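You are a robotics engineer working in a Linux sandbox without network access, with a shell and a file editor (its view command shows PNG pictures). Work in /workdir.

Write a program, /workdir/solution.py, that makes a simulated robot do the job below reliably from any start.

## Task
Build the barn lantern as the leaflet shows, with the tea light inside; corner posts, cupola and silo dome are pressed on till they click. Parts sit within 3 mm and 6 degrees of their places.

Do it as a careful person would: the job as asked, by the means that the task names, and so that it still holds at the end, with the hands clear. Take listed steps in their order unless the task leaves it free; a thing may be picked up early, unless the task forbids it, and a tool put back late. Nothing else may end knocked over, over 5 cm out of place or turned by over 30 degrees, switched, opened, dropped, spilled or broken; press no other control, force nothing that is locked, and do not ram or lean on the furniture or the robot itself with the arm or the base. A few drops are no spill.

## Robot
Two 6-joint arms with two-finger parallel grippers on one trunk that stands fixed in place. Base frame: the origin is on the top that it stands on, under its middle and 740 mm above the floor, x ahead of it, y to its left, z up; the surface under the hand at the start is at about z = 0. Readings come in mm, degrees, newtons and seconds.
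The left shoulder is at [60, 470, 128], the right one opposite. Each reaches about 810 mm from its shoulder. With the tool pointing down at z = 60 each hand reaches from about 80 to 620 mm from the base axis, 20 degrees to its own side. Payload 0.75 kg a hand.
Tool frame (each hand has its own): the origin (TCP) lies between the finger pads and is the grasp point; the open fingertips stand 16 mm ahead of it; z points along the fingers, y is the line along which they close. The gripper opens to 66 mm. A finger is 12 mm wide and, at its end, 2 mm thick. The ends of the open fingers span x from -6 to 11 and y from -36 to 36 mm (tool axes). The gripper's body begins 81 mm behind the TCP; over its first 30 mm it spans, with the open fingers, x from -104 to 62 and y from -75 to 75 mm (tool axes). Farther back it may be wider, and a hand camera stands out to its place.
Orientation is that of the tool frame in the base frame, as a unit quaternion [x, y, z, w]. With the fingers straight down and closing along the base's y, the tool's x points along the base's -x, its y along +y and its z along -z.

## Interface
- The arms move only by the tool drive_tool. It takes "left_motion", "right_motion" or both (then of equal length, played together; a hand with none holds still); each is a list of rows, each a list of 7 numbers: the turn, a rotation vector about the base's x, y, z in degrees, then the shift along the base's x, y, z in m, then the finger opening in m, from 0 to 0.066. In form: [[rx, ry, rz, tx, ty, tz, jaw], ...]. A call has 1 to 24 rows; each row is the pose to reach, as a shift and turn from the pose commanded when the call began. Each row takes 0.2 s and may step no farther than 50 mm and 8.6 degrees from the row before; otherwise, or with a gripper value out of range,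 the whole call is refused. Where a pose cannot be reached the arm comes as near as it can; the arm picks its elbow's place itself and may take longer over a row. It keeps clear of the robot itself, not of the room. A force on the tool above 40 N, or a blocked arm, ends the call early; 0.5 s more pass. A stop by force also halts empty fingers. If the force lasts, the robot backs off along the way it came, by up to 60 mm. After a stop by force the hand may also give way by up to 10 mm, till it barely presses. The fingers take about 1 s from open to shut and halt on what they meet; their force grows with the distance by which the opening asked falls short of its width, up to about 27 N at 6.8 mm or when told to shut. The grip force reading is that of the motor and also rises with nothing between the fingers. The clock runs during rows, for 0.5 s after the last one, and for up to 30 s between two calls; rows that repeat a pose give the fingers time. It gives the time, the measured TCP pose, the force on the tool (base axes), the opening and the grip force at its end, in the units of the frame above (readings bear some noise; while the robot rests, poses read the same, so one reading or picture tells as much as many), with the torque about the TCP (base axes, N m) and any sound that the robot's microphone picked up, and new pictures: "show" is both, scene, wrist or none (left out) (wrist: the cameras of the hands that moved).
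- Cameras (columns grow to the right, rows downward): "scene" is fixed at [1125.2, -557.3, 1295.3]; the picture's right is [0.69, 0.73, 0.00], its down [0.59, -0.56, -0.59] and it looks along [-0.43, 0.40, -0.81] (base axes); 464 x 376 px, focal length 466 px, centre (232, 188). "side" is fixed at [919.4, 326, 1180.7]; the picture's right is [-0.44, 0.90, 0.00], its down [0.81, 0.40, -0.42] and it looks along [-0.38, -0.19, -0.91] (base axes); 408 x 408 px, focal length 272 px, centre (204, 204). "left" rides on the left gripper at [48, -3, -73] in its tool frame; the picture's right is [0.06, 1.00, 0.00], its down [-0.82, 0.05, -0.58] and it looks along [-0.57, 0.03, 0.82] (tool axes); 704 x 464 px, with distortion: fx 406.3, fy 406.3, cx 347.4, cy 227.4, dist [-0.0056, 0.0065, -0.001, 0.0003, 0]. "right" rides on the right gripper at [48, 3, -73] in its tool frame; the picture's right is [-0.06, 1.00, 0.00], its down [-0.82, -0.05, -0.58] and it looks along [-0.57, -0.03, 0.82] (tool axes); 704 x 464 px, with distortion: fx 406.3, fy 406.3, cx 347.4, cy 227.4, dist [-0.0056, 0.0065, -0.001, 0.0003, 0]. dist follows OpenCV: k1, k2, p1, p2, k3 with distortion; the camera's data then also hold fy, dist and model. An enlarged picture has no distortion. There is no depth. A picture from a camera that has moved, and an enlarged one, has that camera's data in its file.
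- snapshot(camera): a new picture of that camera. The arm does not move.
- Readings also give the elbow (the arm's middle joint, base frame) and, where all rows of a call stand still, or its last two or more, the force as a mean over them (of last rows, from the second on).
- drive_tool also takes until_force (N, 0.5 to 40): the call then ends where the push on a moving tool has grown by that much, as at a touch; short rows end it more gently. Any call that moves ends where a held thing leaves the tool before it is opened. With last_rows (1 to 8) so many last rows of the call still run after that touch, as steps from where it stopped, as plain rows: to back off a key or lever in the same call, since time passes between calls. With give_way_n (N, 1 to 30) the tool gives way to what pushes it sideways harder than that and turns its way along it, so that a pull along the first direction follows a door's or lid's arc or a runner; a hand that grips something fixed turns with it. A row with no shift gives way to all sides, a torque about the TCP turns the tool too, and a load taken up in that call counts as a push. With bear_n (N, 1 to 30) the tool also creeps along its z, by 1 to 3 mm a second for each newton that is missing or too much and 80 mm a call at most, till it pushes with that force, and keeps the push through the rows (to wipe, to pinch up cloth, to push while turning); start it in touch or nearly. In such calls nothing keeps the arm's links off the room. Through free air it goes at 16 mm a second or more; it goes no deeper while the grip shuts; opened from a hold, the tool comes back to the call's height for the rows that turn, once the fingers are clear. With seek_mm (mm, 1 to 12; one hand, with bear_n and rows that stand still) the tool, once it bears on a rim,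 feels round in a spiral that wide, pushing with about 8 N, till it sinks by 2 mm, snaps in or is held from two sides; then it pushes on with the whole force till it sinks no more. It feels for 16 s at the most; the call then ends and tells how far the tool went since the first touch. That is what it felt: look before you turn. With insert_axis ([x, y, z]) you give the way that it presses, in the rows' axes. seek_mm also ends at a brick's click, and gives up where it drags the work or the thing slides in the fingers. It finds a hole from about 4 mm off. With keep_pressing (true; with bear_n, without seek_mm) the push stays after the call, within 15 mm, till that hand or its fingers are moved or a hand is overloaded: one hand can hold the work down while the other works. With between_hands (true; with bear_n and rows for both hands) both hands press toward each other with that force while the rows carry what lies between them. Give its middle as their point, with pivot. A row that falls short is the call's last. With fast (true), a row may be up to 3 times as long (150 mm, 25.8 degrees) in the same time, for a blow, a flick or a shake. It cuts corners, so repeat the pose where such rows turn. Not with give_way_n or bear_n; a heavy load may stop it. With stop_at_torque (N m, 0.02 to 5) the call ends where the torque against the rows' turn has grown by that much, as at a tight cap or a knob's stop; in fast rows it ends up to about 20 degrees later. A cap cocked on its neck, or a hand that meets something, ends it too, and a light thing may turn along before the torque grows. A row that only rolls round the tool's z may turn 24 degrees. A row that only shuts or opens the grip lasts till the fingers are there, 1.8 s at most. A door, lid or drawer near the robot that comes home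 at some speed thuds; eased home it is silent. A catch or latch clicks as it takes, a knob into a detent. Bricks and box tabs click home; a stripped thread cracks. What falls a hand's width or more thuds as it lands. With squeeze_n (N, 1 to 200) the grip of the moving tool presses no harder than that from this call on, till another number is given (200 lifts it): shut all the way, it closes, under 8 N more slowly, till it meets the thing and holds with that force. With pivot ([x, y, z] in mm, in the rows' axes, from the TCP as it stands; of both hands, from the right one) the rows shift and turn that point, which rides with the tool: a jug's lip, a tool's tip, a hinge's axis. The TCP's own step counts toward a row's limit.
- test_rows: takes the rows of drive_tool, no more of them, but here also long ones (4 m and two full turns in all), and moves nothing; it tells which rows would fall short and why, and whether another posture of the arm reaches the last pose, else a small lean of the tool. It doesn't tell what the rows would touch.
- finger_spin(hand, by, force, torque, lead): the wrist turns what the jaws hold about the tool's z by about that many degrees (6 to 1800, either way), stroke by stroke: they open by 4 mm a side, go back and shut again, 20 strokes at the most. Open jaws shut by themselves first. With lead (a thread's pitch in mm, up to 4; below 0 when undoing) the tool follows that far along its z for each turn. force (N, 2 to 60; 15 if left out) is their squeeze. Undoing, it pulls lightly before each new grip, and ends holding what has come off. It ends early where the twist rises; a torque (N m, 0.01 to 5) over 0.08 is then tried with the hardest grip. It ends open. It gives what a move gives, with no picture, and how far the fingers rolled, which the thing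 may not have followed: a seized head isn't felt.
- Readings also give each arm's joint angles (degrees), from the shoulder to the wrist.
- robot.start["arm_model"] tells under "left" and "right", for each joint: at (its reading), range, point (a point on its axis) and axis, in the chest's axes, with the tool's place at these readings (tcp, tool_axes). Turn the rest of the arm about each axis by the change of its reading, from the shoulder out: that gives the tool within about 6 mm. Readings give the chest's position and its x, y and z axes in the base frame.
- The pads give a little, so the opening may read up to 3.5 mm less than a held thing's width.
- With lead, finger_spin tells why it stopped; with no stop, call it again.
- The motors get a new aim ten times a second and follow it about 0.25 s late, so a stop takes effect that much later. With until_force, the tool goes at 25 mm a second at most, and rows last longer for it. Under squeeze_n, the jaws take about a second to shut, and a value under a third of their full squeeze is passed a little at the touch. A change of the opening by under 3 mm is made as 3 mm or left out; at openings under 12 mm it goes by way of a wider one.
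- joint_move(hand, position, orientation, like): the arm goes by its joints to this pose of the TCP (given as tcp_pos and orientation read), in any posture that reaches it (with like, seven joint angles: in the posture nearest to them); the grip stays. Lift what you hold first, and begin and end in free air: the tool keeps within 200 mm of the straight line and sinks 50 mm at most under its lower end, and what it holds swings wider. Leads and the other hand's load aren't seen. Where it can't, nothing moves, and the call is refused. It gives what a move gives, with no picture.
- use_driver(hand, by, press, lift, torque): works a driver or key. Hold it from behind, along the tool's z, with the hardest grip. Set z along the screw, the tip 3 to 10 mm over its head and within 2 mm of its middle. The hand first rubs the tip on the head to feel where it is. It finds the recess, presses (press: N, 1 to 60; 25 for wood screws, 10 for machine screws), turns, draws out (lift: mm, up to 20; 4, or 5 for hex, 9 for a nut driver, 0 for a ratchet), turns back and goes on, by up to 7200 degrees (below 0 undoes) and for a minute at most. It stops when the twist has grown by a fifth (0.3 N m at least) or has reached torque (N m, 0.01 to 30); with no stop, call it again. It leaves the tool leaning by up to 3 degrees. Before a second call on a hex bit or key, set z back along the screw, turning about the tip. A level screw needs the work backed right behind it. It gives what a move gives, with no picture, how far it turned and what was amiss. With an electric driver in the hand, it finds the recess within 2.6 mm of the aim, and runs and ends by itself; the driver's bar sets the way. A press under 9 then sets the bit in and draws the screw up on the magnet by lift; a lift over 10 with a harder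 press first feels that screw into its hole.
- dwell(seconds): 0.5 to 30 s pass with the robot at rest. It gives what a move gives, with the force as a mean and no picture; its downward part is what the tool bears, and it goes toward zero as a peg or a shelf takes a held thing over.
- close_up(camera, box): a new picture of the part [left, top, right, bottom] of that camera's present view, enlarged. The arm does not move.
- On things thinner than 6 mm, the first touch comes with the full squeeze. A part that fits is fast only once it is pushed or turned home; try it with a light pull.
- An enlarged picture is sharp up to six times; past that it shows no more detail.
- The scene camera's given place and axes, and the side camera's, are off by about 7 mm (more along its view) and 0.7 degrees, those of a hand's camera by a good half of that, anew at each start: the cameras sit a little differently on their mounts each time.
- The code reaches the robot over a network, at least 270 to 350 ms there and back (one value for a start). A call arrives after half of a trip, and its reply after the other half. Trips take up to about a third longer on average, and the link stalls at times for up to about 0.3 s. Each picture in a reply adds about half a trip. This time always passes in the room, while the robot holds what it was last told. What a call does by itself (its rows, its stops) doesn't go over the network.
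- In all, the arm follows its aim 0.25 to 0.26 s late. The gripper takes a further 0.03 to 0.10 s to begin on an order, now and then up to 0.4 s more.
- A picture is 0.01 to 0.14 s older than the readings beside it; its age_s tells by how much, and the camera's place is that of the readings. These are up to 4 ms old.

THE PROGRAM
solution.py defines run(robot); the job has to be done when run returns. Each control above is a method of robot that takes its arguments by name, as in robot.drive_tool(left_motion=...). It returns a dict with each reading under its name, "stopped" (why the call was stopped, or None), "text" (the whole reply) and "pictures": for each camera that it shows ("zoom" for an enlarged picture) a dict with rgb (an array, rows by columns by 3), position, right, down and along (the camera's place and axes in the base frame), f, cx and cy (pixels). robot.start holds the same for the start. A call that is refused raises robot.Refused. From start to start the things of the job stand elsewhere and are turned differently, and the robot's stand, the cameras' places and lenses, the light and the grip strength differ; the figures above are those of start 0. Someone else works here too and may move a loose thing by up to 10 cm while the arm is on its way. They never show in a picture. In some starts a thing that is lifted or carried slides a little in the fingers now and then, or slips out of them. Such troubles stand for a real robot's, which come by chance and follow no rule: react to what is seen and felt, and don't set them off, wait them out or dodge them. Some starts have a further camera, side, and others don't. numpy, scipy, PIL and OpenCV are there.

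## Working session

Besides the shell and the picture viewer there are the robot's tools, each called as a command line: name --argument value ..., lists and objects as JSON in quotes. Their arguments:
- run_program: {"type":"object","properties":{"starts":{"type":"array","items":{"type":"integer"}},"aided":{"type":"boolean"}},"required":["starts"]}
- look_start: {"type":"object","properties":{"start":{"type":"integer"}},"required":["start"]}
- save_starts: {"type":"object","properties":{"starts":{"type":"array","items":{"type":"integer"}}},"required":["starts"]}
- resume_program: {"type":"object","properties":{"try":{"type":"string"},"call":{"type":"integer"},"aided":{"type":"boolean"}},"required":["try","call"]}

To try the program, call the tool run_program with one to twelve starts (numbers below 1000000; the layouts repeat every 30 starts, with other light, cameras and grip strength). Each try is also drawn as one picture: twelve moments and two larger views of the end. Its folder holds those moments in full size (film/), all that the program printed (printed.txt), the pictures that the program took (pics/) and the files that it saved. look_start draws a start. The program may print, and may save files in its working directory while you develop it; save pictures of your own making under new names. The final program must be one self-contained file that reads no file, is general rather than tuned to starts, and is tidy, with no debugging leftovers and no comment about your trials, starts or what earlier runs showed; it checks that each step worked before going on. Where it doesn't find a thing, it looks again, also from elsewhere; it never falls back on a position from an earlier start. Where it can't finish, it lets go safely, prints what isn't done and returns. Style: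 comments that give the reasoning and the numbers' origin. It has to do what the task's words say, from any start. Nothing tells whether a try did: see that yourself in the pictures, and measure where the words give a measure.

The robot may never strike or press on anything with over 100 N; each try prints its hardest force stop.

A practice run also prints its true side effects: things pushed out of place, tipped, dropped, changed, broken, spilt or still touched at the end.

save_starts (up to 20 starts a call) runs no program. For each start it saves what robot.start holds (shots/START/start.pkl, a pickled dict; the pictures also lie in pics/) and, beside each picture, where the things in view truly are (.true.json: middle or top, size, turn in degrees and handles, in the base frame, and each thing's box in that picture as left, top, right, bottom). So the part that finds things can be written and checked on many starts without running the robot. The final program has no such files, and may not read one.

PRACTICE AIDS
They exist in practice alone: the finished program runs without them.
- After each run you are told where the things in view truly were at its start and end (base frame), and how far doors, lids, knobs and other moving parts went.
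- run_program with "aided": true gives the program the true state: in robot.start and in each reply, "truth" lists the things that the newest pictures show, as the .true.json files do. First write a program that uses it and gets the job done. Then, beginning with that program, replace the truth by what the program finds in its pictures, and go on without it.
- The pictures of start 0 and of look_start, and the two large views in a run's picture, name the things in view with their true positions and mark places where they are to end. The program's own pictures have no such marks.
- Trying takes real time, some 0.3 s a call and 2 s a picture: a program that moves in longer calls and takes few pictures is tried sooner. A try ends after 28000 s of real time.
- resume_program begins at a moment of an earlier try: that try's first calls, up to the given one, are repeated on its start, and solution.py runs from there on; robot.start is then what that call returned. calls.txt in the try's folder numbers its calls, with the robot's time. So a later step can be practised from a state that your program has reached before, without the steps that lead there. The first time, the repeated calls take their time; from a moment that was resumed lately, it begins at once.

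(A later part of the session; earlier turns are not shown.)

```bash
cd /workdir && cat src/08_bench.py src/09_eyes.py
```

```text
# ----------------------------------------------------------------------------
# The bench: where everything is believed to be
# ----------------------------------------------------------------------------

class Thing(Frame):
    def __init__(self, name, shape=None, grow=-0.15):
        self.name, self.kind = name, KIT.get(name)
        self.known = False    # it has been found
        self.doubted = False  # it is to be looked for before the work goes on
        super().__init__(np.eye(4), None, shape or self.kind.shape, grow)


class Seat(Frame):
    """Where a part belongs. Once filled it follows its part, and so do the seats on top of it."""

    def __init__(self, name, parent, local, earlier=(), entry=None):
        self.name, self.kind, self.part, self.entry = name, KIT[name], None, entry or KIT[name].entry
        self.earlier = earlier  # the seats of the leaflet's steps before this one's
        self.home, self.clicked, self.presses = local, False, 0
        super().__init__(local, parent, self.kind.shape)

    @property
    def done(self):
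        """Whether no more is to be done for it; what three full presses leave silent is reported at the end."""
        return bool(self.part) and (self.clicked or not self.kind.clicks or self.presses >= 3)

    def alike(self, T):
        """Of the poses in which the part looks as it does at T, the one nearest to this seat's."""
        if self.kind.ways == Kind.ROUND:
            return T @ turn("z", yaw_of(inv(T) @ self.world))
        return max(T @ self.kind.spins, key=lambda S: (S * self.world)[:3, :3].sum())

    def holds(self, part):
        """Whether the part sits in its place. The job allows 3 mm and 6 degrees; some is kept for measuring errors."""
        error = inv(self.parent.world @ self.home) @ self.alike(part.world)
        off = apply(error, self.shape.middle) - self.shape.middle
        return np.linalg.norm(off) < 2.6 and abs(yaw_of(error)) < 4 and np.linalg.norm(untwist(error)[3:]) < 5.5

    def fill(self, part):
        self.put(self.parent.world @ self.home if self.clicked else self.alike(part.world), self.parent)
        self.part, part.parent, part.local = part, self, np.eye(4)

    def clear(self):
        self.part.put(self.part.world)
        self.part, self.local = None, self.home


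class Bench:
    def __init__(self, robot):
        self.table = Frame(np.eye(4), None, blocks((-500, 1500, -1500, 1500, -100, 0), spacing=3000), 0)
        self.base, self.leaflet = Thing("base"), Thing("leaflet", leaflet_shape(), 8)
        self.trays = {side: Thing("tray", tray_shape(side)) for side in (-1, 1)}
        self.parts = [Thing(name) for step in LEAFLET for name, _, _ in step]
        self.steps, self.seats, frames = [], [], {"base": self.base}
        for step in LEAFLET:
            self.steps.append([Seat(name, frames[under], local, self.seats) for name, under, local in step])
            self.seats = self.seats + self.steps[-1]
            frames[self.seats[-1].name] = self.seats[-1]
        self.expected = []
        self.daring = 0.0     # by so many mm plans may pass things more closely than usual
        self.clicked = False  # a click has been heard since this was cleared
        self.hands = [Hand(robot, name, self) for name in ("right", "left")]
        for hand, other in (self.hands, self.hands[::-1]):
            hand.other = other

    @contextlib.contextmanager
    def keeping_high(self):
        """While it isn't known where things stand, the hands stay above the tallest part."""
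        self.table.local = shift(0, 0, 100)
        try:
            yield
        finally:
            self.table.local = np.eye(4)

    @contextlib.contextmanager
    def expecting(self, seats):
        """For so long, plans count these seats as filled already."""
        before, self.expected = self.expected, self.expected + [seat for seat in seats if not seat.part]
        try:
            yield
        finally:
            self.expected = before

    def park(self):
        for hand in sorted(self.hands, key=lambda hand: np.abs(hand.q - hand.rest).max()):
            hand.park()

    def free_hand(self, point):
        """The hand on that side of the table, unless it holds something."""
        hand = self.hands[int(point[1] > 0)]
        return hand.other if hand.load else hand

    def things(self):
        return [t for t in (self.base, self.leaflet, *self.trays.values(), *self.parts) if t.known]

    def obstacles(self):
        loads = [hand.load for hand in self.hands]
        return [self.table, *self.expected] + [thing for thing in self.things() if thing not in loads]

    def screens(self):
        return [body for hand in self.hands for body in hand.bodies()[:5]]

    def lantern(self):
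        return [self.base] + [seat.part for seat in self.seats if seat.part]

    def next_seats(self):
        """What is left of the leaflet's first unfinished step."""
        return next(filter(None, ([seat for seat in step if not seat.done] for step in self.steps)), [])

    def loose(self, name=None):
        return [p for p in self.parts if p not in self.lantern() and name in (None, p.name)]

    def flats(self):
        return [self.table, self.base, *self.trays.values()]

    def ground(self, places):
        """The height of the table, tray or base under these places."""
        heights = np.zeros(len(places))
        for thing, top in [(self.base, YARD)] + [(tray, FELT) for tray in self.trays.values()]:
            if thing.known:
                probes = np.c_[places[:, :2], np.full(len(places), 4.0)]
                heights[thing.shape.distance(apply(inv(thing.world), probes)) < 0] = top
        return heights


# ----------------------------------------------------------------------------
# Finding things, and finding out where the cameras and hands truly are
# ----------------------------------------------------------------------------

SURE = 0.68                                   # agreement of a true match; chance reaches about 0.55
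LIKELY, CERTAIN = 0.75, 0.85
LEVEL = (15, 15, 0.01, 0.01, 0.01, 5)         # the play of what lies flat on the table
LOOSE = (5, 5, 3, 8, 8, 15)                   # the play of a part, which may lean on a tray's edge
SEATED = (1, 1, 1, 1.5, 1.5, 1.5)
HELD = (3, 1.5, 3, 4, 10, 4)                  # in the tool's axes; a part swivels most about the closing line


def around(centre, reach, step, heights=(0,)):
    return lattice(centre[0] + steps(reach[0], step), centre[1] + steps(reach[1], step), heights)


def yawed(middle, reach, step):
    return [turn("z", middle + yaw) for yaw in steps(reach, step)]


class Eyes:
    def __init__(self, robot, bench):
        self.bench = bench
        self.scene = Camera(robot, "scene", Frame(camera_pose(robot.start["pictures"]["scene"])))
        self.lookouts = [self.scene.lens.eye]
        self.laden = {}  # a tray is easiest to know together with what stands in it
        for side, tray in bench.trays.items():
            members = [(tray.shape, np.eye(4))] + [(KIT[name].shape, T) for name, T in tray_layout(side)]
            self.laden[tray] = Frame(np.eye(4), tray, joined(members))

    def overview(self, point=None, half=0.0):
        return View(self.scene.take(point, half), self.scene.lens.camera, self.bench.screens())

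    def visit(self, hand, point, distances=(300, 380), elevations=(45, 60, 75), liking=lambda q, eyes: 0):
        """Takes the hand to where it sees the point. Tells whether it found such a place."""
        q, cost, eyes = hand.viewpoints(point, distances, elevations)
        order = np.argsort(cost + np.abs((q - hand.q) / hand.PACE).max(1) / 40 - liking(q, eyes)) if len(q) else []
        free = (q[i] for i in order if hand.clearance(q[i], 66, enough=20) >= 20)
        for path in filter(None, map(hand.route, itertools.islice(free, 12))):
            hand.follow(path)
            if hand.jaw < 66:
                hand.fingers(66)
            return True
        return False

    def survey(self, centre, reach):
        """Views of a stretch of the table, from the hand on that side and from the scene camera."""
        hand, earlier, views = self.bench.free_hand(centre), cKDTree(self.lookouts), []

        def liking(q, eyes):  # steep, near, and from elsewhere than in earlier surveys
            return (3 * unit(eyes - point)[:, 2] - np.linalg.norm(eyes - point, axis=1) / 200
                    + np.minimum(earlier.query(eyes)[0], 120) / 60)

        hand.other.park()
        for k, x in enumerate(centre[0] + np.linspace(-1, 1, int(reach[0] // 80) + 1) * 0.62 * reach[0]):
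            for y in (centre[1] + np.linspace(-1, 1, max(int(reach[1] // 110), 2)) * 0.45 * reach[1])[::(-1) ** k]:
                point = np.array([x, y, 20])
                views += hand.look() if self.visit(hand, point, liking=liking) else []
        self.lookouts += [view.eye for view in views]
        hand.park()
        return views + [self.overview(np.r_[centre[:2], 20], max(reach))]

    def find_fixtures(self):
        """Finds the base, the trays and the leaflet in the scene camera's picture."""
        bench, view = self.bench, self.overview()
        for thing, centre, reach, turns in (
                (bench.base, (510, 0), (200, 300), yawed(0, 180, 7.5)),
                (bench.leaflet, (290, 0), (150, 250), yawed(0, 33, 3)),
                *[(tray, (500, 290 * side), (180, 250), yawed(0, 36, 4)) for side, tray in bench.trays.items()]):
            body, matches = self.laden.get(thing, thing), []
            for hint in search([view], body, turns, around(centre, reach, 7), LEVEL, [], 6, 250):
                closer = self.overview(apply(hint.pose, body.shape.middle), 1.2 * body.shape.radius)
                matches += search([closer], body, yawed(yaw_of(hint.pose), 6, 2), around(hint.pose[:2, 3], (21, 21), 3),
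                                  LEVEL, [], 2.5, tries=2)[:1]
                if matches[-1].agreement > SURE:
                    break
            thing.local, thing.known = max(matches, key=lambda match: match.sharpness).pose, True

    def fit_mount(self, hand, pictures):
        """A hand camera sits up to 12 mm off its told place; its own open fingers show where."""
        pair = joined((finger.shape, finger.local) for finger in gripper(None, hand.gap)[:2])
        pair.middle = PAD
        # In the mean of several pictures, the fingers stand dark against a blur.
        grey = np.mean([picture["rgb"] for picture in pictures], axis=(0, 3))
        level = cv2.threshold(np.uint8(grey), 0, 255, cv2.THRESH_OTSU)[0]
        shadow = View(dict(pictures[0], rgb=np.dstack([np.clip(grey - level, -20, 15)] * 3)), Frame(hand.told_mount))
        match = search([shadow], Frame(np.eye(4), None, pair), [shift(0, 0, z) for z in steps(18, 2)],
                       around((0, 0), (14, 12), 1), (5, 5, 5, 0.4, 0.4, 0.4), [], 1.2)[0]
        return inv(match.pose) @ hand.told_mount

    def sight_base(self, hand, seen):
        """Looks at the base from a posture unlike those before. Returns the view and the camera's pose on the base."""
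        base = self.bench.base
        if seen:
            liking = lambda q, eyes: np.linalg.norm((q[:, None] - seen) / (15, 20, 25, 40, 30, 60), axis=2).min(1)
        else:
            liking = lambda q, eyes: 3 * unit(eyes - base.middle)[:, 2]
        self.visit(hand, base.middle, (220, 300, 380)[len(seen) < 3:], (35, 50, 65, 80), liking)
        view, reach = hand.look()[0], 100 if len(seen) < 2 else 60
        places = around(base.world[:2, 3], (reach, reach), 4, (-16, 0, 16))
        match = search([view], base, yawed(yaw_of(base.world), 9, 3), places, (20, 20, 20, 4, 4, 4),
                       self.bench.things(), 3.5, 250, 2)[0]
        return view, inv(match.pose) @ view.camera.world if match.agreement > SURE else None

    def solve_arms(self, sightings, mounts):
        """Joint offsets, foot poses, camera turns and the base's pose that explain all sightings best."""
        base, hands = self.bench.base, self.bench.hands
        spread, start = np.tile([1.5, 2, 2, 3, 3, 3, 5, 5, 2, 0.5, 0.5, 0.3, 0.3, 0.3], 2), base.local

        def misses(x):
            base.local = start @ flat(x[-3], x[-2], 0, x[-1])
            for hand, v in zip(hands, (x[:-3] * spread).reshape(2, -1)):
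                foot = pose(hand.link.shoulder)
                hand.offsets, hand.root = v[:6], foot @ twist(np.r_[v[6:11], 0]) @ inv(foot)
                hand.mount.local = pose(PAD) @ twist(np.r_[0, 0, 0, v[11:]]) @ pose(-PAD) @ mounts[hand]
                hand.frame.local = hand.tool
            errors = np.array([untwist(inv(base.local) @ hand.place(q) @ hand.mount.local @ inv(camera))
                               for hand, q, camera in sightings]) / (0.4, 0.4, 0.4, 0.2, 0.2, 0.12)
            # Gear play puts a posture off now and then; such a sighting counts for little.
            errors /= (1 + (errors ** 2).mean(1, keepdims=True) / 4) ** 0.3
            return np.r_[errors.ravel(), x[:-3]]

        self.unknowns = least_squares(misses, np.r_[self.unknowns[:-3], 0, 0, 0], xtol=1e-4, max_nfev=25).x
        return np.abs(misses(self.unknowns)[:-len(spread)]).reshape(-1, 6).max(1)

    def calibrate(self):
        """The hands are some degrees from where they are read; views of the base tell by how much.

        Tells whether all sightings and the scene camera agree in the end.
        """
        bench, base, camera = self.bench, self.bench.base, self.scene.lens.camera
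        for hand in bench.hands:
            hand.fingers(66)
        mounts, sightings = {hand: self.fit_mount(hand, [hand.camera.take()]) for hand in bench.hands}, []
        self.unknowns, as_seen = np.zeros(31), base.middle
        for hand in sorted(bench.hands, key=lambda hand: np.linalg.norm(hand.link.shoulder - base.middle)):
            seen, pictures, first = [], [], len(sightings)
            while len(sightings) < first + 9:
                if len(seen) == 16:
                    return False
                view, sighting = self.sight_base(hand, seen)
                seen.append(hand.q)
                pictures.append(view.picture)
                if sighting is not None:
                    sightings.append((hand, hand.q, sighting))
                    mounts[hand], before = self.fit_mount(hand, pictures), base.world
                    misses = self.solve_arms(sightings, mounts)
                    for thing in bench.leaflet, *bench.trays.values():  # the scene camera erred alike on these
                        thing.local = base.world @ inv(before) @ thing.local
            hand.park()
            if np.median(misses[first:]) > 3:
                return False
        told = camera.local
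        swing = np.degrees(np.cross(unit(as_seen - told[:3, 3]), unit(base.middle - told[:3, 3])))
        camera.local = pose(told[:3, 3], (twist(np.r_[0, 0, 0, swing]) @ told)[:3, :3])
        return agreement(fit([self.overview(base.middle, 130)], [base], {camera: (7, 7, 15, 0.7, 0.7, 0.7)},
                             bench.things(), (6, 3, 1.5)), base) > SURE

    def locate(self, part, views, centre, reach, ruled_out=()):
        """Seeks a part in these views, in every way that it can lie. Returns the agreement; 0 if not found."""
        kind, others = part.kind, [thing for thing in self.bench.things() if thing is not part]
        places = around(centre, reach, 4 if kind.shape.radius > 45 else 3)
        raised = places + self.bench.ground(places)[:, None] * UP
        # It may sit in a holder or in a seat, which the shapes have no holes for.
        homes = [tray.world @ T for side, tray in self.bench.trays.items() for name, T in tray_layout(side)
                 if name == part.name] + [seat.world for seat in self.bench.next_seats() if seat.name == part.name]
        matches = [search(views, part, [T], np.zeros((1, 3)), SEATED, others, 1.5)[0] for T in homes]
        taken = [other.middle for other in others if other.name == part.name] + list(ruled_out)
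        anew = lambda match: all(np.linalg.norm(apply(match.pose, kind.shape.middle) - at) > 8 for at in taken)
        leaning = [(turn("y", 18), places)] * (kind.ways == Kind.ROUND)  # with one side on a tray's edge
        if kind.hue:  # it is sought where most views show its colour, then where any does, then everywhere
            rounds = [(0.45, CERTAIN), (0.01, CERTAIN), (0, LIKELY)]
        else:         # the dome's outline is much the same whichever way it lies, so a near search tries them all
            rounds = [(0, CERTAIN if max(reach) > 150 else 1)]
        for (share, enough), (R, spots) in itertools.product(rounds, [(R, raised) for R in kind.rests] + leaning):
            if any(match.agreement > enough for match in filter(anew, matches)):
                break
            ways = kind.ways if abs(R[2, 2]) > 0.99 else 1
            yaws = np.arange(0, 360 / ways, max(5, min(15, 320 // kind.shape.radius)))
            turns = [resting(kind.shape, turn("z", yaw) @ R) for yaw in yaws]
            if share:
                spots = spots[coloured(views, spots + apply(turns[0], kind.shape.middle), kind.hue, share, others)]
            if len(spots):
                matches += [match for match in search(views, part, turns, spots, LOOSE, others, 2.5, 200)
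                            if separation([Frame(match.pose, None, kind.shape)], others) > -4.5]
        best = max(filter(anew, matches), key=lambda match: match.sharpness * match.agreement, default=None)
        part.known = bool(best and best.agreement > SURE)
        if part.known:
            part.put(best.pose)
        return best.agreement if part.known else 0.0

    def take_stock(self):
        """Finds everything on the table."""
        bench, camera = self.bench, self.scene.lens.camera
        told, grow = camera.local, bench.leaflet.grow
        with bench.keeping_high():
            bench.leaflet.grow = 40  # before the calibration, a hand may be that far off
            for _ in range(4):
                camera.local = told
                bench.park()
                self.find_fixtures()
                if self.calibrate():
                    break
            else:
                raise Setback("the cameras don't agree on where the base stands")
            self.find_fixtures()
            bench.leaflet.grow = 20
            views = sum((self.survey(tray.middle - (30, 0, 0), (230, 220)) for tray in bench.trays.values()), [])
            bench.leaflet.grow = grow
        fixtures = [bench.base, bench.leaflet, *self.laden.values()]
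        free = dict.fromkeys([bench.base, bench.leaflet, *bench.trays.values()], LEVEL)
        fit(views, fixtures, {**free, **cameras_of(views), camera: (5, 5, 10, 0.3, 0.3, 0.3)}, fixtures, (4, 2, 1))
        for side, tray in bench.trays.items():
            for name, holder in tray_layout(side):
                part = next(part for part in bench.loose(name) if not part.known)
                share, part.local = refit(views, part, tray.world @ holder, SEATED, bench.things(), (2.5, 1))
                part.known = share > SURE
        unsure = [part for part in sorted(bench.parts, key=lambda part: -part.shape.radius)
                  if not part.known and self.locate(part, views, (470, 0), (280, 620)) < CERTAIN]
        for part in sorted(unsure, key=lambda part: part.known):
            with contextlib.suppress(Setback):  # it is sought again when it is needed
                if not (part.known and self.check_part(bench.free_hand(part.middle), part)):
                    self.seek(part)

    def close_looks(self, hand, bodies, count=2, elevations=(20, 35, 50, 65)):
        """Whole and enlarged views of these bodies, from where they are hidden least and from unlike sides."""
        points = np.vstack([apply(b.world, b.shape.cloud[::len(b.shape.cloud) // 25]) for b in bodies])
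        centre = (points.min(0) + points.max(0)) / 2
        hiders = [thing for thing in self.bench.things() if thing not in bodies] + hand.other.bodies()[:5]
        views = []

        def liking(q, eyes):
            spots, index = np.unique(eyes.round(1), axis=0, return_inverse=True)
            shown = unhidden(np.tile(points, (len(spots), 1)), np.repeat(spots, len(points), 0), hiders)
            shown = shown.reshape(len(spots), -1).mean(1)
            across = [np.linalg.norm(np.cross(unit(spots - centre), unit(view.eye - centre)), axis=1) for view in views]
            across = np.min(across, axis=0) if views else 0
            return (5 * shown / max(shown.max(), 0.1) + 4 * across
                    - np.linalg.norm(spots - centre, axis=1) / 200 - 2 * unit(spots - centre)[:, 2] ** 4)[index.ravel()]

        for _ in range(count):
            if self.visit(hand, centre, (180, 240, 320, 400), elevations, liking):
                views += self.look_at(hand, bodies)
        return views

    def inspect(self, hand, bodies):
        """Close looks from this hand, or else from the other one, or at least from the scene camera."""
        for looker in hand, hand.other:
            if not looker.load:
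                looker.other.park()
                if views := self.close_looks(looker, bodies, elevations=(30, 45, 60, 75)):
                    return views
        return [self.overview(bodies[0].middle, 130)]

    def look_at(self, hand, bodies):
        corners = np.vstack([apply(body.world, body.shape.corners) for body in bodies])
        centre = (corners.min(0) + corners.max(0)) / 2
        return hand.look(centre, (1000, np.linalg.norm(corners - centre, axis=1).max() + 8))

    def take_aim(self, views, part):
        """Sets the place of a hand's camera right by the part that it shows. Tells whether the part may be there."""
        camera, others = views[0].camera, [thing for thing in self.bench.things() if thing is not part]
        shifts = around((0, 0), (7, 7), 0.5) @ camera.world[:3, :3].T
        off = shifts[scan(views, part, part.world, shifts, 0.6, others).argmax()]
        camera.parent.put(pose(-off) @ camera.parent.world)
        return not refuted(fit(views, [part], cameras_of(views), others, (3, 1.2, 0.6)), part, below=0.5)

    def find_lantern(self, views, reach, yaw):
        """Seeks the base with all that stands on it, within so many mm and degrees. Tells whether it is found."""
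        base, lantern = self.bench.base, self.bench.lantern()
        whole = Frame(base.world, None, joined((thing.shape, inv(base.world) @ thing.world) for thing in lantern))
        match = search(views, whole, yawed(yaw_of(base.world), yaw, 3), around(base.middle, (reach, reach), 4), LEVEL,
                       [thing for thing in self.bench.things() if thing not in lantern], 3, tries=3)[0]
        if match.agreement > SURE:
            base.put(match.pose)
        return match.agreement > SURE

    def check_base(self, hand):
        """Looks closely where the base stands; from afar first, if it may have been moved."""
        bench, base = self.bench, self.bench.base
        if base.doubted:
            bench.park()
            self.find_lantern([self.overview(base.middle, 260)], 130, 180)
        views = self.inspect(hand, bench.lantern())
        base.doubted = not (self.find_lantern(views, 20, 12) or self.find_lantern(views, 130, 180))
        if base.doubted:
            raise Setback("the base is not to be seen")

    def gauge(self, views, part, seat=None):
        """Measures a part near where it is believed to be. Tells whether it is seen.

        With a seat, the lantern is fitted along with it, so that the cameras' errors cancel between them.
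        """
        bench, holder, free = self.bench, part.parent, cameras_of(views)
        lantern = bench.lantern() if seat and seat.parent else []
        if lantern:
            free.update({**dict.fromkeys(seat.parent.chain(), SEATED), bench.base: np.divide(LEVEL, 5)})
        centre = holder.world @ pose(PAD) if holder else pose(part.middle)

        def trial(T):
            before, pivot = {frame: frame.local for frame in (part, *free)}, Frame(centre)
            part.put(T, pivot)
            report = fit(views, [part, *lantern], {pivot: HELD if holder else LOOSE, **free}, bench.things(),
                         (5, 2.5, 1.2, 0.6))
            part.put(part.world, holder)
            after = {frame: frame.local for frame in before}
            for frame in before:
                frame.local = before[frame]
            return report, after

        report, poses = trial(part.world)
        if refuted(report, *lantern, below=SURE):
            bench.base.doubted = not self.find_lantern(views, 20, 12)
            if bench.base.doubted:
                raise Setback("the base is no longer where it was")
            report, poses = trial(part.world)
        if agreement(report, part) < CERTAIN:  # it may have slid and swivelled, in the fingers or on the table
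            plane = centre @ turn("x", 90 if holder else 0)
            swivels = yawed(0, 25, 5) + [turn("x", skew) for skew in (-15, -10, -5, 5, 10, 15) if holder]
            turns = [plane @ R @ inv(plane) @ part.world for R in swivels]
            places = around((0, 0), (14, 14), 2) @ plane[:3, :3].T
            other = trial(search(views, part, turns, places, SEATED, bench.things(), 2, tries=3)[0].pose)
            if agreement(other[0], part) > agreement(report, part) + 0.04:
                report, poses = other
        seen = agreement(report, part) > SURE
        for frame in poses if seen else ():
            frame.local = poses[frame]
        return seen

    def check_part(self, hand, part):
        """Looks closely how a loose part lies. Tells whether it is about where it was believed to be."""
        views = self.inspect(hand, [part])
        seen = self.gauge(views, part)
        if not seen and self.locate(part, views, part.middle, (21, 21)) > LIKELY:
            seen = self.gauge(views, part)
        part.known, part.doubted = True, not seen
        if part.kind.ways == Kind.ROUND:  # turned so that one of its pinches closes level
            part.put(part.world @ turn("z", np.degrees(np.arctan2(part.world[2, 1], part.world[2, 0]))))
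        return not part.doubted

    def seek(self, part):
        """Looks for a part that has fallen or been moved: around where it was last, then all over the table."""
        bench = self.bench
        stretches = [((430, y), (300, 330)) for y in sorted((-330, 330), key=lambda y: abs(y - part.middle[1]))]
        for centre, reach in [(part.middle, (130, 130))] * bool(part.known) + stretches:
            bench.park()
            with bench.keeping_high():
                views = self.survey(centre, reach)
            ruled_out = []
            while len(ruled_out) < 3 and self.locate(part, views, centre, reach, ruled_out):
                ruled_out.append(part.middle)
                if self.check_part(bench.free_hand(part.middle), part):
                    return
        part.known = part.doubted = False
        raise Setback(f"the {part.name} is not to be seen")

    def check_tray(self, tray):
        """A tray is light and may have been pushed, with all that is on it. Returns the view of it."""
        bench, view = self.bench, self.overview(tray.middle - (30, 0, 0), 220)
        match = search([view], tray, yawed(yaw_of(tray.world), 6, 1.5), around(tray.middle, (21, 21), 3), LEVEL,
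                       bench.things(), 3, tries=2)[0]
        if match.agreement > LIKELY and np.abs(apply(match.pose - tray.world, tray.shape.corners)).max() > 4:
            for part in bench.loose():
                if (np.abs(apply(inv(tray.world), part.middle)[:2]) < tray.shape.high[:2]).all():
                    part.put(match.pose @ inv(tray.world) @ part.world)
            tray.put(match.pose)
        return view

    def watch(self, views):
        """Follows what somebody has moved, lest a hand runs into it. Tells whether anything was moved."""
        bench, moved = self.bench, False
        for part in [part for part in bench.loose() if part.known and part.kind.stands]:
            before, middle = part.local, part.middle
            gone = refuted(fit(views, [part], {part: (3, 3, 3, 2, 2, 2)}, bench.things(), (4, 2)), part)
            if gone and self.locate(part, [*views, self.overview(middle, 150)], middle, (130, 130)) > LIKELY \
                    and np.linalg.norm(part.middle - middle) > 8:
                moved = part.doubted = True
            else:
                part.local, part.known = before, True
        return moved
```

```bash
cd /workdir && cat src/10_plan.py
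```

```text
# ----------------------------------------------------------------------------
# Planning. Pointing straight down, a hand barely reaches the middle of the table, so it pinches
# a part at a slant that suits both the place where it lies and its seat.
# ----------------------------------------------------------------------------

APPROACH = 45.0   # the fingers come from so far back along their own line
HOVER = 14.0      # a part arrives so far above the mouth of its seat
LIFT = 22.0       # enough to draw a part out of its holder, or to swing the base over a tray's edge
AWKWARD = 3.0     # the cost of a slant of 43 degrees at both ends; worth looking for another way
HOPELESS = 9.0

# The part goes to seat.world @ spin, which for the finished lantern is the same as seat.world.
Plan = collections.namedtuple("Plan", "cost hand part seat grasp spin")


def effort(hand, T, lift):
    """The cost of working at these tool poses, drawing back from them and lifting from them."""
    tilt = np.degrees(np.arccos(np.clip(-T[..., 2, 2], -1, 1)))
    lean = np.degrees(np.arcsin(np.clip(T[..., 2, 1], -1, 1)))
    strain = hand.strain(np.array([T, shift(0, 0, lift) @ T, T @ shift(0, 0, -APPROACH)])).max(0)
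    return (tilt / 35) ** 2 + (lean / 20) ** 2 + strain


def crowding(gap):
    """The cost of passing things so closely. Poses are good to about 2 mm, and the shapes have 1 to spare."""
    return np.inf if gap < -1 else (max(12 - gap, 0) / 8) ** 2 + max(2 - gap, 0)


def crowding_at(hand, part, at, grasp, lift):
    """The cost of how closely the open hand comes to things at a part with pose at, behind and above it."""
    T, flats = at @ grasp.tool, [body for body in hand.bench.flats() if body is not part]
    # The fingertips have to come close to the part and to what it stands on, whose height is known well.
    least = 2 + 4 * separation(gripper(Frame(T), grasp.opening), [Frame(at, None, part.shape), *flats], 3)
    for P in T, T @ shift(0, 0, -APPROACH), T @ shift(0, 0, -APPROACH / 2), shift(0, 0, lift) @ T:
        if crowding(least + hand.bench.daring) < HOPELESS:
            least = min(least, hand.clearance(hand.solve(P)[0], grasp.opening, [part, hand.other, *flats], 12))
    return crowding(least + hand.bench.daring)


def best_grasp(hand, part, start, seat):
    """The cheapest way for this hand to take the part at pose start and to put it into the seat."""
    kind = part.kind
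    ends = (start, LIFT), (seat.world, seat.entry + HOVER)
    costs = np.array([effort(hand, at @ kind.tools, lift) for at, lift in ends])
    checked = set()
    while True:  # clearances take long to work out, so only the favourites are checked
        sums = costs.min(2).sum(0) + kind.costs
        row = sums.argmin()
        take, put = costs[:, row].argmin(1)
        doubts = {(0, row, take), (1, row, put)} - checked
        if not doubts or sums[row] >= HOPELESS:
            return Plan(min(sums[row], HOPELESS), hand, part, seat, kind.grasp(row, take), kind.spins[put - take])
        with hand.bench.expecting(seat.earlier):
            for end, _, way in doubts:
                costs[end, row, way] += crowding_at(hand, part, ends[end][0], kind.grasp(row, way), ends[end][1])
        checked |= doubts


def cheapest(plans):
    return min(plans, key=lambda plan: plan.cost)


def best_plan(bench, part, start, seat):
    return cheapest(best_grasp(hand, part, start, seat) for hand in bench.hands)


def next_plan(bench, seats):
    """Shares out the parts among one step's empty seats, and returns the plan to do first."""
    parts = [part for part in bench.loose() if part.known and part.name in [seat.name for seat in seats]]
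    plans = [[part.name == seat.name and best_plan(bench, part, part.world, seat) for seat in seats] for part in parts]
    pairs = linear_sum_assignment([[plan.cost ** 2 if plan else 1e4 for plan in row] for row in plans])
    chosen = [plans[i][j] for i, j in zip(*pairs)]
    chosen = [plan for plan in chosen if plan.cost < AWKWARD] or [cheapest(chosen)]

    def hindered(plan):
        with bench.expecting(seat for seat in seats if seat is not plan.seat):
            return best_grasp(plan.hand, plan.part, plan.part.world, plan.seat).cost

    return max(chosen, key=hindered)  # first the one that the others would be most in the way of


def best_press(bench, part):
    """The hand and its pose on the part that suit best to press it home with the fingertips."""
    height, gap = part.kind.clicks
    # Slanted fingertips, 10 mm wide, touch with their lower corner.
    touches = [turn("y", 180 - slant) @ shift(-PAD[0] - 4 * np.sign(slant), 0, -16) for slant in steps(40, 5)]
    tools = np.array([spin @ flat(0, 0, height, 45) @ touch for spin in part.kind.spins for touch in touches])
    ways = []
    for hand in bench.hands:
        costs = effort(hand, part.world @ tools, LIFT)
        ways += [(costs[i] + crowding(hand.clearance(hand.solve(part.world @ tools[i])[0], gap, [part, hand.other])),
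                  hand, Grasp(tools[i], 0, gap)) for i in np.argsort(costs)[:40] if costs[i] < HOPELESS]
    cost, *best = min(ways, key=lambda way: way[0], default=[HOPELESS])
    if cost >= HOPELESS:
        raise Setback(f"no hand can press the {part.name} on")
    return best


def sweep(points, poses, things):
    """For each pose, how near the points of a body in that pose come to the things."""
    least, middle = np.full(len(poses), 30.0), points.mean(0)
    radius = np.linalg.norm(points - middle, axis=1).max()
    for thing in things:
        T = inv(thing.world) @ poses
        near = thing.shape.distance(T[:, :3, :3] @ middle + T[:, :3, 3]) < radius + least
        P = points @ np.swapaxes(T[near, :3, :3], 1, 2) + T[near, None, :3, 3]
        gaps = thing.shape.distance(P.reshape(-1, 3)).reshape(P.shape[:2]).min(1) - thing.grow
        least[near] = np.minimum(least[near], gaps)
    return least


def passes_leaflet(hand, T):
    """For many tool poses at once, whether the forearm and the hand keep clear of the leaflet."""
    leaflet, link = hand.bench.leaflet, hand.link
    q = hand.solve(T)[0] + hand.offsets
    elbow = T.copy()
    elbow[:, :3, :3] = Rotation.from_euler("ZYX", np.c_[q[:, 0], q[:, 1] + q[:, 2] - 90, q[:, 3]], True).as_matrix()
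    elbow[:, :3, 3] -= link.hand * T[:, :3, 2] + link.fore * elbow[:, :3, 0]
    ridge = leaflet.shape.cloud[leaflet.shape.cloud[:, 2] > 250]
    return ((sweep(ridge, np.linalg.inv(elbow) @ leaflet.world, [Frame(np.eye(4), None, FOREARM, leaflet.grow)]) > 10)
            & (sweep(PALM.corners, T, [leaflet, hand.bench.table]) > 6))


def one_end(hand, part, at, lift):
    """For every other way of holding the part, what it costs with the part at this pose."""
    kind = part.kind
    costs, best = effort(hand, at @ kind.tools, lift), np.full(len(kind.tools), HOPELESS)
    for row in np.flatnonzero(kind.slants % 10 == 0):
        for way in np.argsort(costs[row]):
            if costs[row, way] < min(best[row] - 0.3, 5):
                best[row] = min(best[row], costs[row, way] + crowding_at(hand, part, at, kind.grasp(row, way), lift))
    return np.tile((best + kind.costs)[:, None], kind.ways)


def other_end(hand, kind, known, poses, lift):
    """Roughly the cost of a whole move whose other end is at each of many poses."""
    best = np.full(len(poses), HOPELESS)
    for row, way in sorted(zip(*np.nonzero(known < HOPELESS)), key=known.__getitem__):
        if way % (kind.ways // 12 + 1) == 0:
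            worth = np.flatnonzero(known[row, way] < best - 0.2)
            T = poses[worth] @ kind.tools[row, way]
            cost = known[row, way] + effort(hand, T, lift)
            if (good := cost < best[worth] - 0.1).any():
                good[good] = passes_leaflet(hand, T[good])
                best[worth[good]] = cost[good]
    return best


def hemmed_in(bench, part, seat):
    """Whether the part will be much harder to take once the lantern has been built up to its seat."""
    least = lambda: min(one_end(hand, part, part.world, LIFT).min() for hand in bench.hands)
    now = least()
    with bench.expecting(seat.earlier):
        return least() > now + 1.5


def free_spots(bench, part):
    """Level spots with room for the part. What lies between the trays, the leaflet and the arms is surely table."""
    radius = part.shape.radius
    table = np.vstack([apply(t.world, t.shape.corners) for t in (bench.leaflet, *bench.trays.values())]
                      + [hand.link.shoulder for hand in bench.hands])
    rim = ConvexHull(table[:, :2]).equations
    spots = lattice(np.arange(180, 720, 25), steps(550, 25), [0])
    spots = spots[(spots[:, :2] @ rim[:, :2].T + rim[:, 2]).max(1) < -radius]
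    spots[:, 2] = bench.ground(spots)
    spots = spots[spots[:, 2] < YARD]
    disc = np.vstack([np.c_[circle(r), np.full(40, 7)] for r in np.arange(radius + 15, 0, -8)])
    spots = np.array([pose(spot) for spot in spots])
    spots = spots[sweep(disc, spots, [thing for thing in bench.things() if thing is not part]) > 5]
    return [S for S in spots if np.ptp(bench.ground(apply(S, 0.8 * disc))) == 0]


def detours(bench, part, seat):
    """Plans to set the part down on a free spot, from where a better grip takes it on to its seat."""
    kind = part.kind
    rests = kind.rests[0 if kind.stands else 1:3]
    turns = [resting(kind.shape, turn("z", yaw) @ R) for R in rests for yaw in range(0, 360, 30)]
    poses = np.array([S @ R for S in free_spots(bench, part) for R in turns]).reshape(-1, 4, 4)
    legs = [np.minimum(*[other_end(hand, kind, one_end(hand, part, at, lift), poses, LIFT) for hand in bench.hands])
            for at, lift in ((part.world, LIFT), (seat.world, seat.entry + HOVER))]
    plans, rough = [], np.hypot(*np.maximum(legs, 0))
    while len(plans) < 12 and rough.min(initial=HOPELESS) < min([HOPELESS] + [plan.cost - 0.5 for plan in plans]):
        spot = Seat(part.name, None, poses[rough.argmin()], entry=LIFT - HOVER)
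        there, on = best_plan(bench, part, part.world, spot), best_plan(bench, part, spot.world, seat)
        plans.append(there._replace(cost=np.hypot(max(there.cost, 0), on.cost)))
        rough[np.linalg.norm((poses - spot.world)[:, :2, 3], axis=1) < 45] = np.inf
    return plans


def first_seat(bench, part, seat):
    """A flat hand reaches the vane's pin from few sides, so a lying vane first goes on in the turn that suits."""
    if part.name != "vane" or part.world[2, 2] > 0.5:
        return seat
    holds = (part.kind.costs < 0) & ((part.world @ part.kind.tools)[:, 0, 2, 2] < -0.7)  # by the hub, from above
    taking = {hand: one_end(hand, part, part.world, LIFT).min() for hand in bench.hands}

    def cost(perch):
        in_two = min(max(taking[hand], 0) + one_end(hand, part, perch.world, LIFT)[holds].min() for hand in bench.hands)
        return (in_two + min(best_plan(bench, part, part.world, perch).cost, in_two + 3)
                + best_plan(bench, part, perch.world, seat).cost / 2)

    return min((Seat(part.name, seat.parent, seat.home @ R, seat.earlier) for R in yawed(0, 180, 15)), key=cost)


# ----------------------------------------------------------------------------
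# Where the base should stand: both arms have to reach it, and a wall or the fence
# can only be pinched at a slant within its own plane, so its turn matters too.
# ----------------------------------------------------------------------------

GRID = (np.arange(300, 700, 20), np.arange(-300, 301, 10), np.arange(0, 360, 15))  # x, y, yaw


def outlook(bench, steps_left, stances):
    """The squared cost of each of these steps, with the base at each stance."""
    def cost(part, seat):
        kind, best = part.kind, []
        for hand in bench.hands:
            # What can stand on the table can make a detour, and is then taken at any moderate slant.
            known = np.minimum(taking[part, hand], 2 + (kind.slants[:, None] / 30) ** 2 if kind.stands else HOPELESS)
            for row, way in zip(*np.nonzero(known < AWKWARD + 2)) if kind.ways < Kind.ROUND else ():
                grasp = kind.grasp(row, way)
                fingers = gripper(Frame(seat.world @ grasp.tool), grasp.opening)
                known[row, way] += crowding(separation(fingers, seat.earlier, 12))
            best.append(other_end(hand, kind, known, stances @ inv(bench.base.world) @ seat.world, seat.entry + HOVER))
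        return np.minimum(*best) ** 2

    costs, taking = np.zeros((len(steps_left), len(stances))), {}
    for k, step in enumerate(steps_left):
        for name in sorted({seat.name for seat in step}):
            seats = [seat for seat in step if seat.name == name]
            parts = [part for part in bench.loose(name) if part.known]
            taking.update({(p, hand): one_end(hand, p, p.world, LIFT) for p in parts for hand in bench.hands})
            table = [[cost(part, seat) for seat in seats] for part in parts]
            costs[k] += np.min([sum(row[j] for row, j in zip(table, order))
                                for order in itertools.permutations(range(len(seats)))], axis=0)
        for part, _ in taking:  # by the next step these have left their places
            part.known = False
    for part, _ in taking:
        part.known = True
    return costs


def base_moves(bench):
    """The moves that bring the base to its best stance for now: for each the hand, the grasp and the base's path.

    Also tells whether it should be moved again before some later step.
    """
    base, cells = bench.base, lattice(*GRID)
    here = np.r_[base.world[:2, 3], yaw_of(base.world) % 360]
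    start = np.abs(cells - here).sum(1).argmin()
    stances = np.array([flat(x, y, 0, yaw) for x, y, yaw in cells + here - cells[start]])
    others = [thing for thing in bench.things() if thing not in bench.lantern()]
    sole = np.vstack([lattice(steps(98, 7), [-68, 68], [4]), lattice([-98, 98], steps(68, 6.8), [4]),
                      lattice(steps(75, 25), steps(50, 25), [4])])
    clear = lambda height, things, margin: sweep(sole + height * UP, stances, things) > margin
    parts = [thing for thing in others if thing in bench.parts]
    lies = (clear(0, others, 4) & clear(0, parts, 16) & clear(12, parts, 16)) | (np.arange(len(cells)) == start)
    # While it is empty it may be lifted over the trays' edges; later it is only slid.
    swings = clear(LIFT - 4, others, 8) & clear(LIFT, parts, 16) if len(bench.lantern()) == 1 else lies
    free = np.flatnonzero(lies | swings)
    stances, lies, start, n = stances[free], lies[free], np.searchsorted(free, start), len(free)
    spots = np.c_[cells[free, :2] / (20, 10), 3.83 * np.cos(np.radians(cells[free, 2:] - (0, 90)))]
    a, b = cKDTree(spots).query_pairs(1.8, output_type="ndarray").T  # on this scale each step of the grid is 1

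    # A graph with one layer for the base lying free, and one for each way of holding it. Each edge has
    # a cost, and a number of steps for which it stays open before the lantern grows into the hand's way.
    steps_left = [seats for step in bench.steps if (seats := [seat for seat in step if not seat.part])]
    holds, edges = [None], [np.zeros((0, 4))]
    for hand, row in itertools.product(bench.hands, np.flatnonzero(np.isin(base.kind.slants, steps(45, 15)))):
        grasp = base.kind.grasp(row, 0)
        fingers, T = gripper(Frame(base.world @ grasp.tool), grasp.opening), stances @ grasp.tool
        lasts = sum(separation(fingers, [*bench.lantern()[1:], *step[0].earlier]) > 8 for step in steps_left)
        cost, q = effort(hand, T, LIFT), hand.solve(T)[0]
        if lasts and (good := cost < AWKWARD).any():
            good[good] = passes_leaflet(hand, T[good]) & (sweep(PALM.cloud[::6], T[good], others) > 15)
            joined = good[a] & good[b] & (np.abs(q[a] - q[b]).max(1) < 40)
            layer, at = n * len(holds), np.flatnonzero(good & lies)
            edges += [np.c_[at, layer + at, 0.4 + 0.15 * cost[at], np.full(len(at), lasts)],
                      np.c_[layer + a, layer + b, 0.01 * np.linalg.norm(spots[a] - spots[b], axis=1),
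                            np.where(lies[a] & lies[b], lasts, 1)][joined]]
            holds.append((hand, grasp))
    edges, goal = np.vstack(edges), n * len(holds)

    def ways_on(k, ends, prices):
        """For each node the least cost of moving on to one of the ends and paying its price, and the next node."""
        i, j, weights, _ = edges[edges[:, 3] > k].T
        care = 1 + 3 * len(steps_left[k][0].earlier) ** 0.5  # the more it carries, the less gladly it is moved
        pairs = np.r_[i, [goal] * len(ends)], np.r_[j, ends]
        graph = csr_matrix((np.r_[care * weights, prices], pairs), (goal + 1, goal + 1))
        return dijkstra(graph, directed=False, indices=goal, return_predecessors=True)

    near = np.flatnonzero(np.isfinite(ways_on(0, [start], [1])[0][:n]))
    costs, rest = outlook(bench, steps_left, stances[near]) + 1, np.zeros(n)
    for k in reversed(range(len(costs))):
        rest, onward = ways_on(k, near, costs[k] + rest[near])
    nodes = [start]
    while onward[nodes[-1]] != goal:
        nodes.append(onward[nodes[-1]])
    runs = [(holds[layer], np.array(list(run)) % n) for layer, run in itertools.groupby(nodes, lambda node: node // n)]
    moves = [(*hold, shift(0, 0, 0 if lies[run].all() else LIFT) @ stances[run]) for hold, run in runs if hold]
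    return moves, rest[nodes[-1]] < costs[:, near == nodes[-1]].sum() - 0.1
```

```bash
cd /workdir && cat src/11_build.py src/12_job.py
```

```text
# ----------------------------------------------------------------------------
# Building: one hand carries a part, and the other one watches it from the side
# ----------------------------------------------------------------------------

class Builder:
    def __init__(self, robot):
        self.bench = Bench(robot)
        self.eyes = Eyes(robot, self.bench)
        self.troubles = Setback, robot.Refused
        self.base_to_move = True

    def approach(self, hand, part, grasp, short=0.0):
        """Brings the fingers to a pose on the part, or so many mm short of it. Returns the tool's pose for it."""
        hand.other.park()
        hand.fingers(grasp.opening)
        hand.travel(hand.solve(part.world @ grasp.tool @ shift(0, 0, -APPROACH))[0])
        views = self.eyes.look_at(hand, [part])
        if not self.eyes.take_aim(views, part):
            part.chain()[-1].doubted = True
            raise Setback(f"the {part.name} is no longer where it was")
        if self.eyes.watch(views[:1]):
            raise Setback(f"something near the {part.name} has been moved")
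        # That look also tells how far this hand is off in this very posture.
        T = hand.tool @ inv(views[0].camera.parent.world) @ part.world @ grasp.tool
        for back, within in (20, 2), (short, 0.8):
            hand.straight(T @ shift(0, 0, -back), 4)
            if not hand.settle(T @ shift(0, 0, -back), within=within):
                raise Setback(f"something keeps the fingers from the {part.name}")
        return T

    def pick(self, hand, part, grasp):
        """Pinches a part. The gap reads up to a fifth less than its width, as the pads and the fingers give."""
        T = self.approach(hand, part, grasp)
        hand.fingers(0)
        if np.linalg.norm((apply(inv(T) @ hand.tool, PAD) - PAD)[::2]) > 3:  # a sticking joint has given way meanwhile
            hand.fingers(grasp.opening)
            hand.settle(T)
            hand.fingers(0)
        if not max(0.78 * grasp.width - 3, 1.5) < hand.gap < grasp.width + 2:
            gap, part.doubted = hand.gap, True
            self.let_go(hand, grasp.opening)
            raise Setback(f"the fingers have shut to {gap:.0f} mm, which isn't the {part.name}")
        hand.load, part.parent, part.local = part, hand.frame, inv(grasp.tool)

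    def let_go(self, hand, opening):
        hand.straight(shift(0, 0, -1) @ hand.tool)  # it stays down but ends its push, or it would jump
        if hand.load:
            hand.drop_load()
        hand.fingers(opening)
        hand.straight(hand.tool @ shift(0, 0, -APPROACH), 5)

    def tool_for(self, plan, height):
        """The tool's pose that holds the part so high above its seat."""
        T = shift(0, 0, height) @ plan.seat.world @ plan.spin @ inv(plan.part.local)
        if plan.hand.solve(T)[1] < -10:
            raise Setback(f"the seat of the {plan.part.name} has got out of reach")
        return T

    def line_up(self, plan):
        """Holds the part above its seat, and measures it there from three sides."""
        hand, part, seat = plan.hand, plan.part, plan.seat
        for _ in range(3):
            hand.straight(self.tool_for(plan, seat.entry + HOVER), 5)
            before = apply(part.world, part.shape.corners)
            views = self.eyes.close_looks(hand.other, [part, seat]) or [self.eyes.overview(part.middle, 100)]
            if not self.eyes.gauge(views + self.eyes.look_at(hand, [part, seat]), part, seat):
                raise Setback(f"the {part.name} is not to be seen in the fingers")
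            if np.abs(apply(part.world, part.shape.corners) - before).max() < 7:
                break

    def glance(self, part, seat):
        """Measures a part against its seat with both hands' cameras, from where they are."""
        views = [view for hand in self.bench.hands for view in self.eyes.look_at(hand, [part, seat])]
        return self.eyes.gauge(views, part, seat)

    def insert(self, plan):
        """Tries the mouth of the seat lightly until the part goes in, and leads it down. Tells whether it is in."""
        hand, part, seat = plan.hand, plan.part, plan.seat
        self.bench.clicked = False
        for _ in range(6):
            hand.straight(self.tool_for(plan, seat.entry + 4), 3)
            self.glance(part, seat)
            foot, home = part.local[:3, 3], self.tool_for(plan, 0)
            hand.settle(shift(0, 0, seat.entry + 3) @ home, foot, 0.7)
            height = hand.sink(home, foot, (0, 0, 1, 2), seat.entry - 4)
            # The fence's slot has 0.4 mm of play and no chamfer, so the fence is rubbed across it.
            for across in (1.2, 2.5, 0, -1.2, -2.5, 0) if part.name == "fence" else ():
                if seat.entry - 3.5 < height < seat.entry + 3:
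                    height = hand.sink(pose(across * seat.world[:3, 1]) @ home, foot, (2,), seat.entry - 4)
            if height < seat.entry - 3.5:
                pushes = (0, 1) if not seat.parent else (1, 3) if part.kind.clicks else (1, 3, 5, 7)
                height = hand.sink(home, foot, pushes)
                self.glance(part, seat)  # it may have slid in the fingers, and then sits deeper than it feels
                grounded = separation(hand.bodies()[:2], [self.bench.base]) < 1  # then it slips in when it is let go
                return self.bench.clicked or grounded or min(height, part.middle[2] - seat.middle[2]) < 3
        return False

    def place(self, plan):
        """Takes the held part to its seat or to a spot on the way, sets it in and lets go."""
        hand, part, seat = plan.hand, plan.part, plan.seat
        hand.travel(hand.solve(self.tool_for(plan, seat.entry + HOVER))[0])
        for _ in range(3):
            self.line_up(plan)
            if self.insert(plan):
                break
        else:
            raise Setback(f"the {part.name} doesn't go into its seat")
        if seat.parent and part.kind.clicks:  # from about 20 N on, it would slide through the fingers
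            hand.sink(self.tool_for(plan, 0), part.local[:3, 3], (6, 9, 12, 15), -1.5)
        self.let_go(hand, plan.grasp.opening)
        if seat in self.bench.seats:
            seat.clicked = self.bench.clicked and bool(part.kind.clicks)
            self.confirm(hand, part, seat)

    def confirm(self, hand, part, seat, glance=True):
        """Makes sure that a part sits in its seat; where a glance leaves doubt, by looks from elsewhere."""
        inspected = lambda looker: self.eyes.gauge(self.eyes.inspect(looker, [seat]), part, seat) and seat.holds(part)
        if not (seat.clicked or (glance and self.glance(part, seat) and seat.holds(part))
                or inspected(hand) or inspected(hand.other)):
            raise Setback(f"the {part.name} doesn't sit in its place")
        seat.fill(part)

    def press_home(self, seat):
        """Presses a seated part with the fingertips, ever harder, till it clicks."""
        hand, grasp = best_press(self.bench, seat.part)
        T = self.approach(hand, seat.part, grasp, short=3)
        self.bench.clicked = False
        seat.presses += 1
        with contextlib.suppress(Setback):  # the robot's own stop at 40 N ends the hardest press
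            hand.sink(T, PAD, [0, *range(2, 33 if seat.presses == 1 else 42, 3)], -6)
        self.let_go(hand, grasp.opening)
        seat.clicked, part = self.bench.clicked, seat.part
        seat.clear()
        self.confirm(hand, part, seat)
        # A click may go unheard. Before it, a part stands 1.2 to 1.5 mm proud.
        seat.clicked |= (seat.local - seat.home)[2, 3] < 0.5

    def carry_out(self, plan):
        """Takes a part to its seat. If that fails twice, the part is put back where it was."""
        hand, part = plan.hand, plan.part
        back = plan._replace(seat=Seat(part.name, None, part.world, entry=12), spin=np.eye(4))
        on_base = self.bench.ground(part.middle[None])[0] == YARD
        self.pick(hand, part, plan.grasp)
        raised = shift(0, 0, max(LIFT, on_base * (part.kind.entry + HOVER))) @ hand.tool
        for attempt, aim in enumerate((plan, plan, back)):
            try:
                if attempt == 0:
                    hand.straight(raised, 4)
                elif attempt == 1:
                    self.bench.park()
                    self.eyes.check_base(hand.other)
                return self.place(aim)
            except self.troubles as trouble:
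                if not hand.load or aim is back:
                    raise
                print(f"Setback: {trouble}.")

    def set_down(self, hand):
        """Lowers what a hand still holds until it rests on something, and lets go."""
        part, self.bench.clicked = hand.load, False
        with contextlib.suppress(*self.troubles):
            hand.sink(shift(0, 0, -apply(part.world, part.shape.cloud)[:, 2].min()) @ hand.tool, PAD, (0, 1, 2))
        part.doubted = True
        self.let_go(hand, hand.gap + 16)

    def move_base(self):
        """Shifts and turns the base to where the hands reach the seats that are left."""
        base, self.base_to_move = self.bench.base, True
        moves, again = base_moves(self.bench)
        for hand, grasp, path in moves:
            self.eyes.check_base(hand)
            self.pick(hand, base, grasp)
            lift = path[0, 2, 3]
            hand.straight(shift(0, 0, lift) @ hand.tool, 4)
            marks = [hand.q] + [hand.solve(T @ inv(base.local))[0] for T in path[1:]]
            hand.follow([q for a, b in zip(marks, marks[1:]) for q in np.linspace(a, b, 5)[1:]])
            hand.straight(shift(0, 0, -lift) @ path[-1] @ inv(base.local), 4)
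            self.let_go(hand, grasp.opening)
            self.eyes.check_base(hand)
        self.base_to_move = again

    def look_round(self, seats):
        """Brings the picture of the bench up to date, after a setback or in case somebody has moved a thing."""
        bench, eyes = self.bench, self.eyes
        for hand in bench.hands:
            if hand.load:
                self.set_down(hand)
        if bench.base.doubted:
            eyes.check_base(bench.free_hand(bench.base.middle))
        eyes.watch([eyes.check_tray(tray) for tray in bench.trays.values()])
        for part in bench.loose():
            if part.doubted or (not part.known and part.name in [seat.name for seat in seats]):
                eyes.seek(part)

    def bring_to_hand(self, plan):
        """Sets the part down elsewhere for as long as that eases its way to the seat. Returns the plan for that way."""
        bench, part, goal = self.bench, plan.part, plan.seat
        for stop in range(4):
            if not self.eyes.check_part(bench.free_hand(part.middle) if plan.cost > AWKWARD else plan.hand, part):
                raise Setback(f"the {part.name} is no longer where it was")
            seat = first_seat(bench, part, goal)
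            plan = best_plan(bench, part, part.world, seat)
            ways = detours(bench, part, seat) if plan.cost > AWKWARD and stop < 3 else []
            if not ways or cheapest(ways).cost > plan.cost - 0.7:
                return plan
            self.carry_out(cheapest(ways))

    def make_room(self):
        """Moves the base to a good stance, and then takes away the parts that the lantern would hem in there."""
        bench = self.bench
        self.move_base()
        for seat in bench.seats:
            for part in bench.loose(seat.name):
                if part.known and part.kind.stands and hemmed_in(bench, part, seat):
                    self.bring_to_hand(best_plan(bench, part, part.world, seat))

    def fill_one(self, seats):
        """Does the next piece of work on one of these seats."""
        bench = self.bench
        for seat in seats:
            if seat.part:
                return self.press_home(seat)
            for part in bench.loose(seat.name):
                if part.known and seat.holds(part):  # it has fallen into place
                    return self.confirm(bench.free_hand(seat.middle), part, seat, glance=False)
        plan = next_plan(bench, seats)
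        if self.base_to_move or (plan.cost > AWKWARD and not plan.part.kind.stands):
            self.make_room()
            plan = next_plan(bench, seats)
        plan = self.bring_to_hand(plan)
        if plan.cost >= HOPELESS:
            bench.daring = min(bench.daring + 1.5, 4.5)  # the hand's shapes are generous, and all things give a little
            raise Setback(f"no hand can take the {plan.part.name} to its seat")
        self.carry_out(plan)
        bench.daring = 0.0

    def prepare(self):
        for hand in self.bench.hands:
            hand.straight(shift(0, 0, max(330 - hand.tool[2, 3], 10)) @ hand.tool, 30)
        self.eyes.take_stock()

    def build(self):
        """Works through the leaflet, and gives up where ten tries in a row bring no seat nearer."""
        tries = collections.Counter()
        while seats := self.bench.next_seats():
            tries[tuple(seats)] += 1
            if tries[tuple(seats)] > 10:
                raise Setback(f"the {seats[0].name} can't be fitted")
            try:
                self.look_round(seats)
                self.fill_one(seats)
            except self.troubles as trouble:
                print(f"Setback: {trouble}.")
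                with contextlib.suppress(*self.troubles):
                    if not any(hand.load for hand in self.bench.hands):
                        self.bench.park()

    def review(self):
        """The vane turns at a touch and the fence only stands in its slot, so these are looked at once more."""
        for seat in self.bench.seats:
            if seat.name in ("vane", "fence"):
                part = seat.part
                seat.clear()
                with contextlib.suppress(*self.troubles):  # its seat then stays open for another round
                    self.confirm(self.bench.free_hand(seat.middle), part, seat, glance=False)

    def finish(self):
        """Lets go, takes the hands clear and tells what is not done."""
        for hand in self.bench.hands:
            with contextlib.suppress(*self.troubles):
                if hand.load:
                    self.set_down(hand)
                hand.park()
        for seat in self.bench.seats:
            if not seat.part:
                print(f"Not done: a {seat.name} is not in its place.")
            elif seat.kind.clicks and not seat.clicked:
                print(f"Not done: a {seat.name} is in its place but hasn't clicked.")


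def run(robot):
    builder = Builder(robot)
    try:
        builder.prepare()
        builder.build()
        builder.review()
        builder.build()
    except builder.troubles as trouble:
        print(f"Giving up: {trouble}.")
    finally:
        builder.finish()
```

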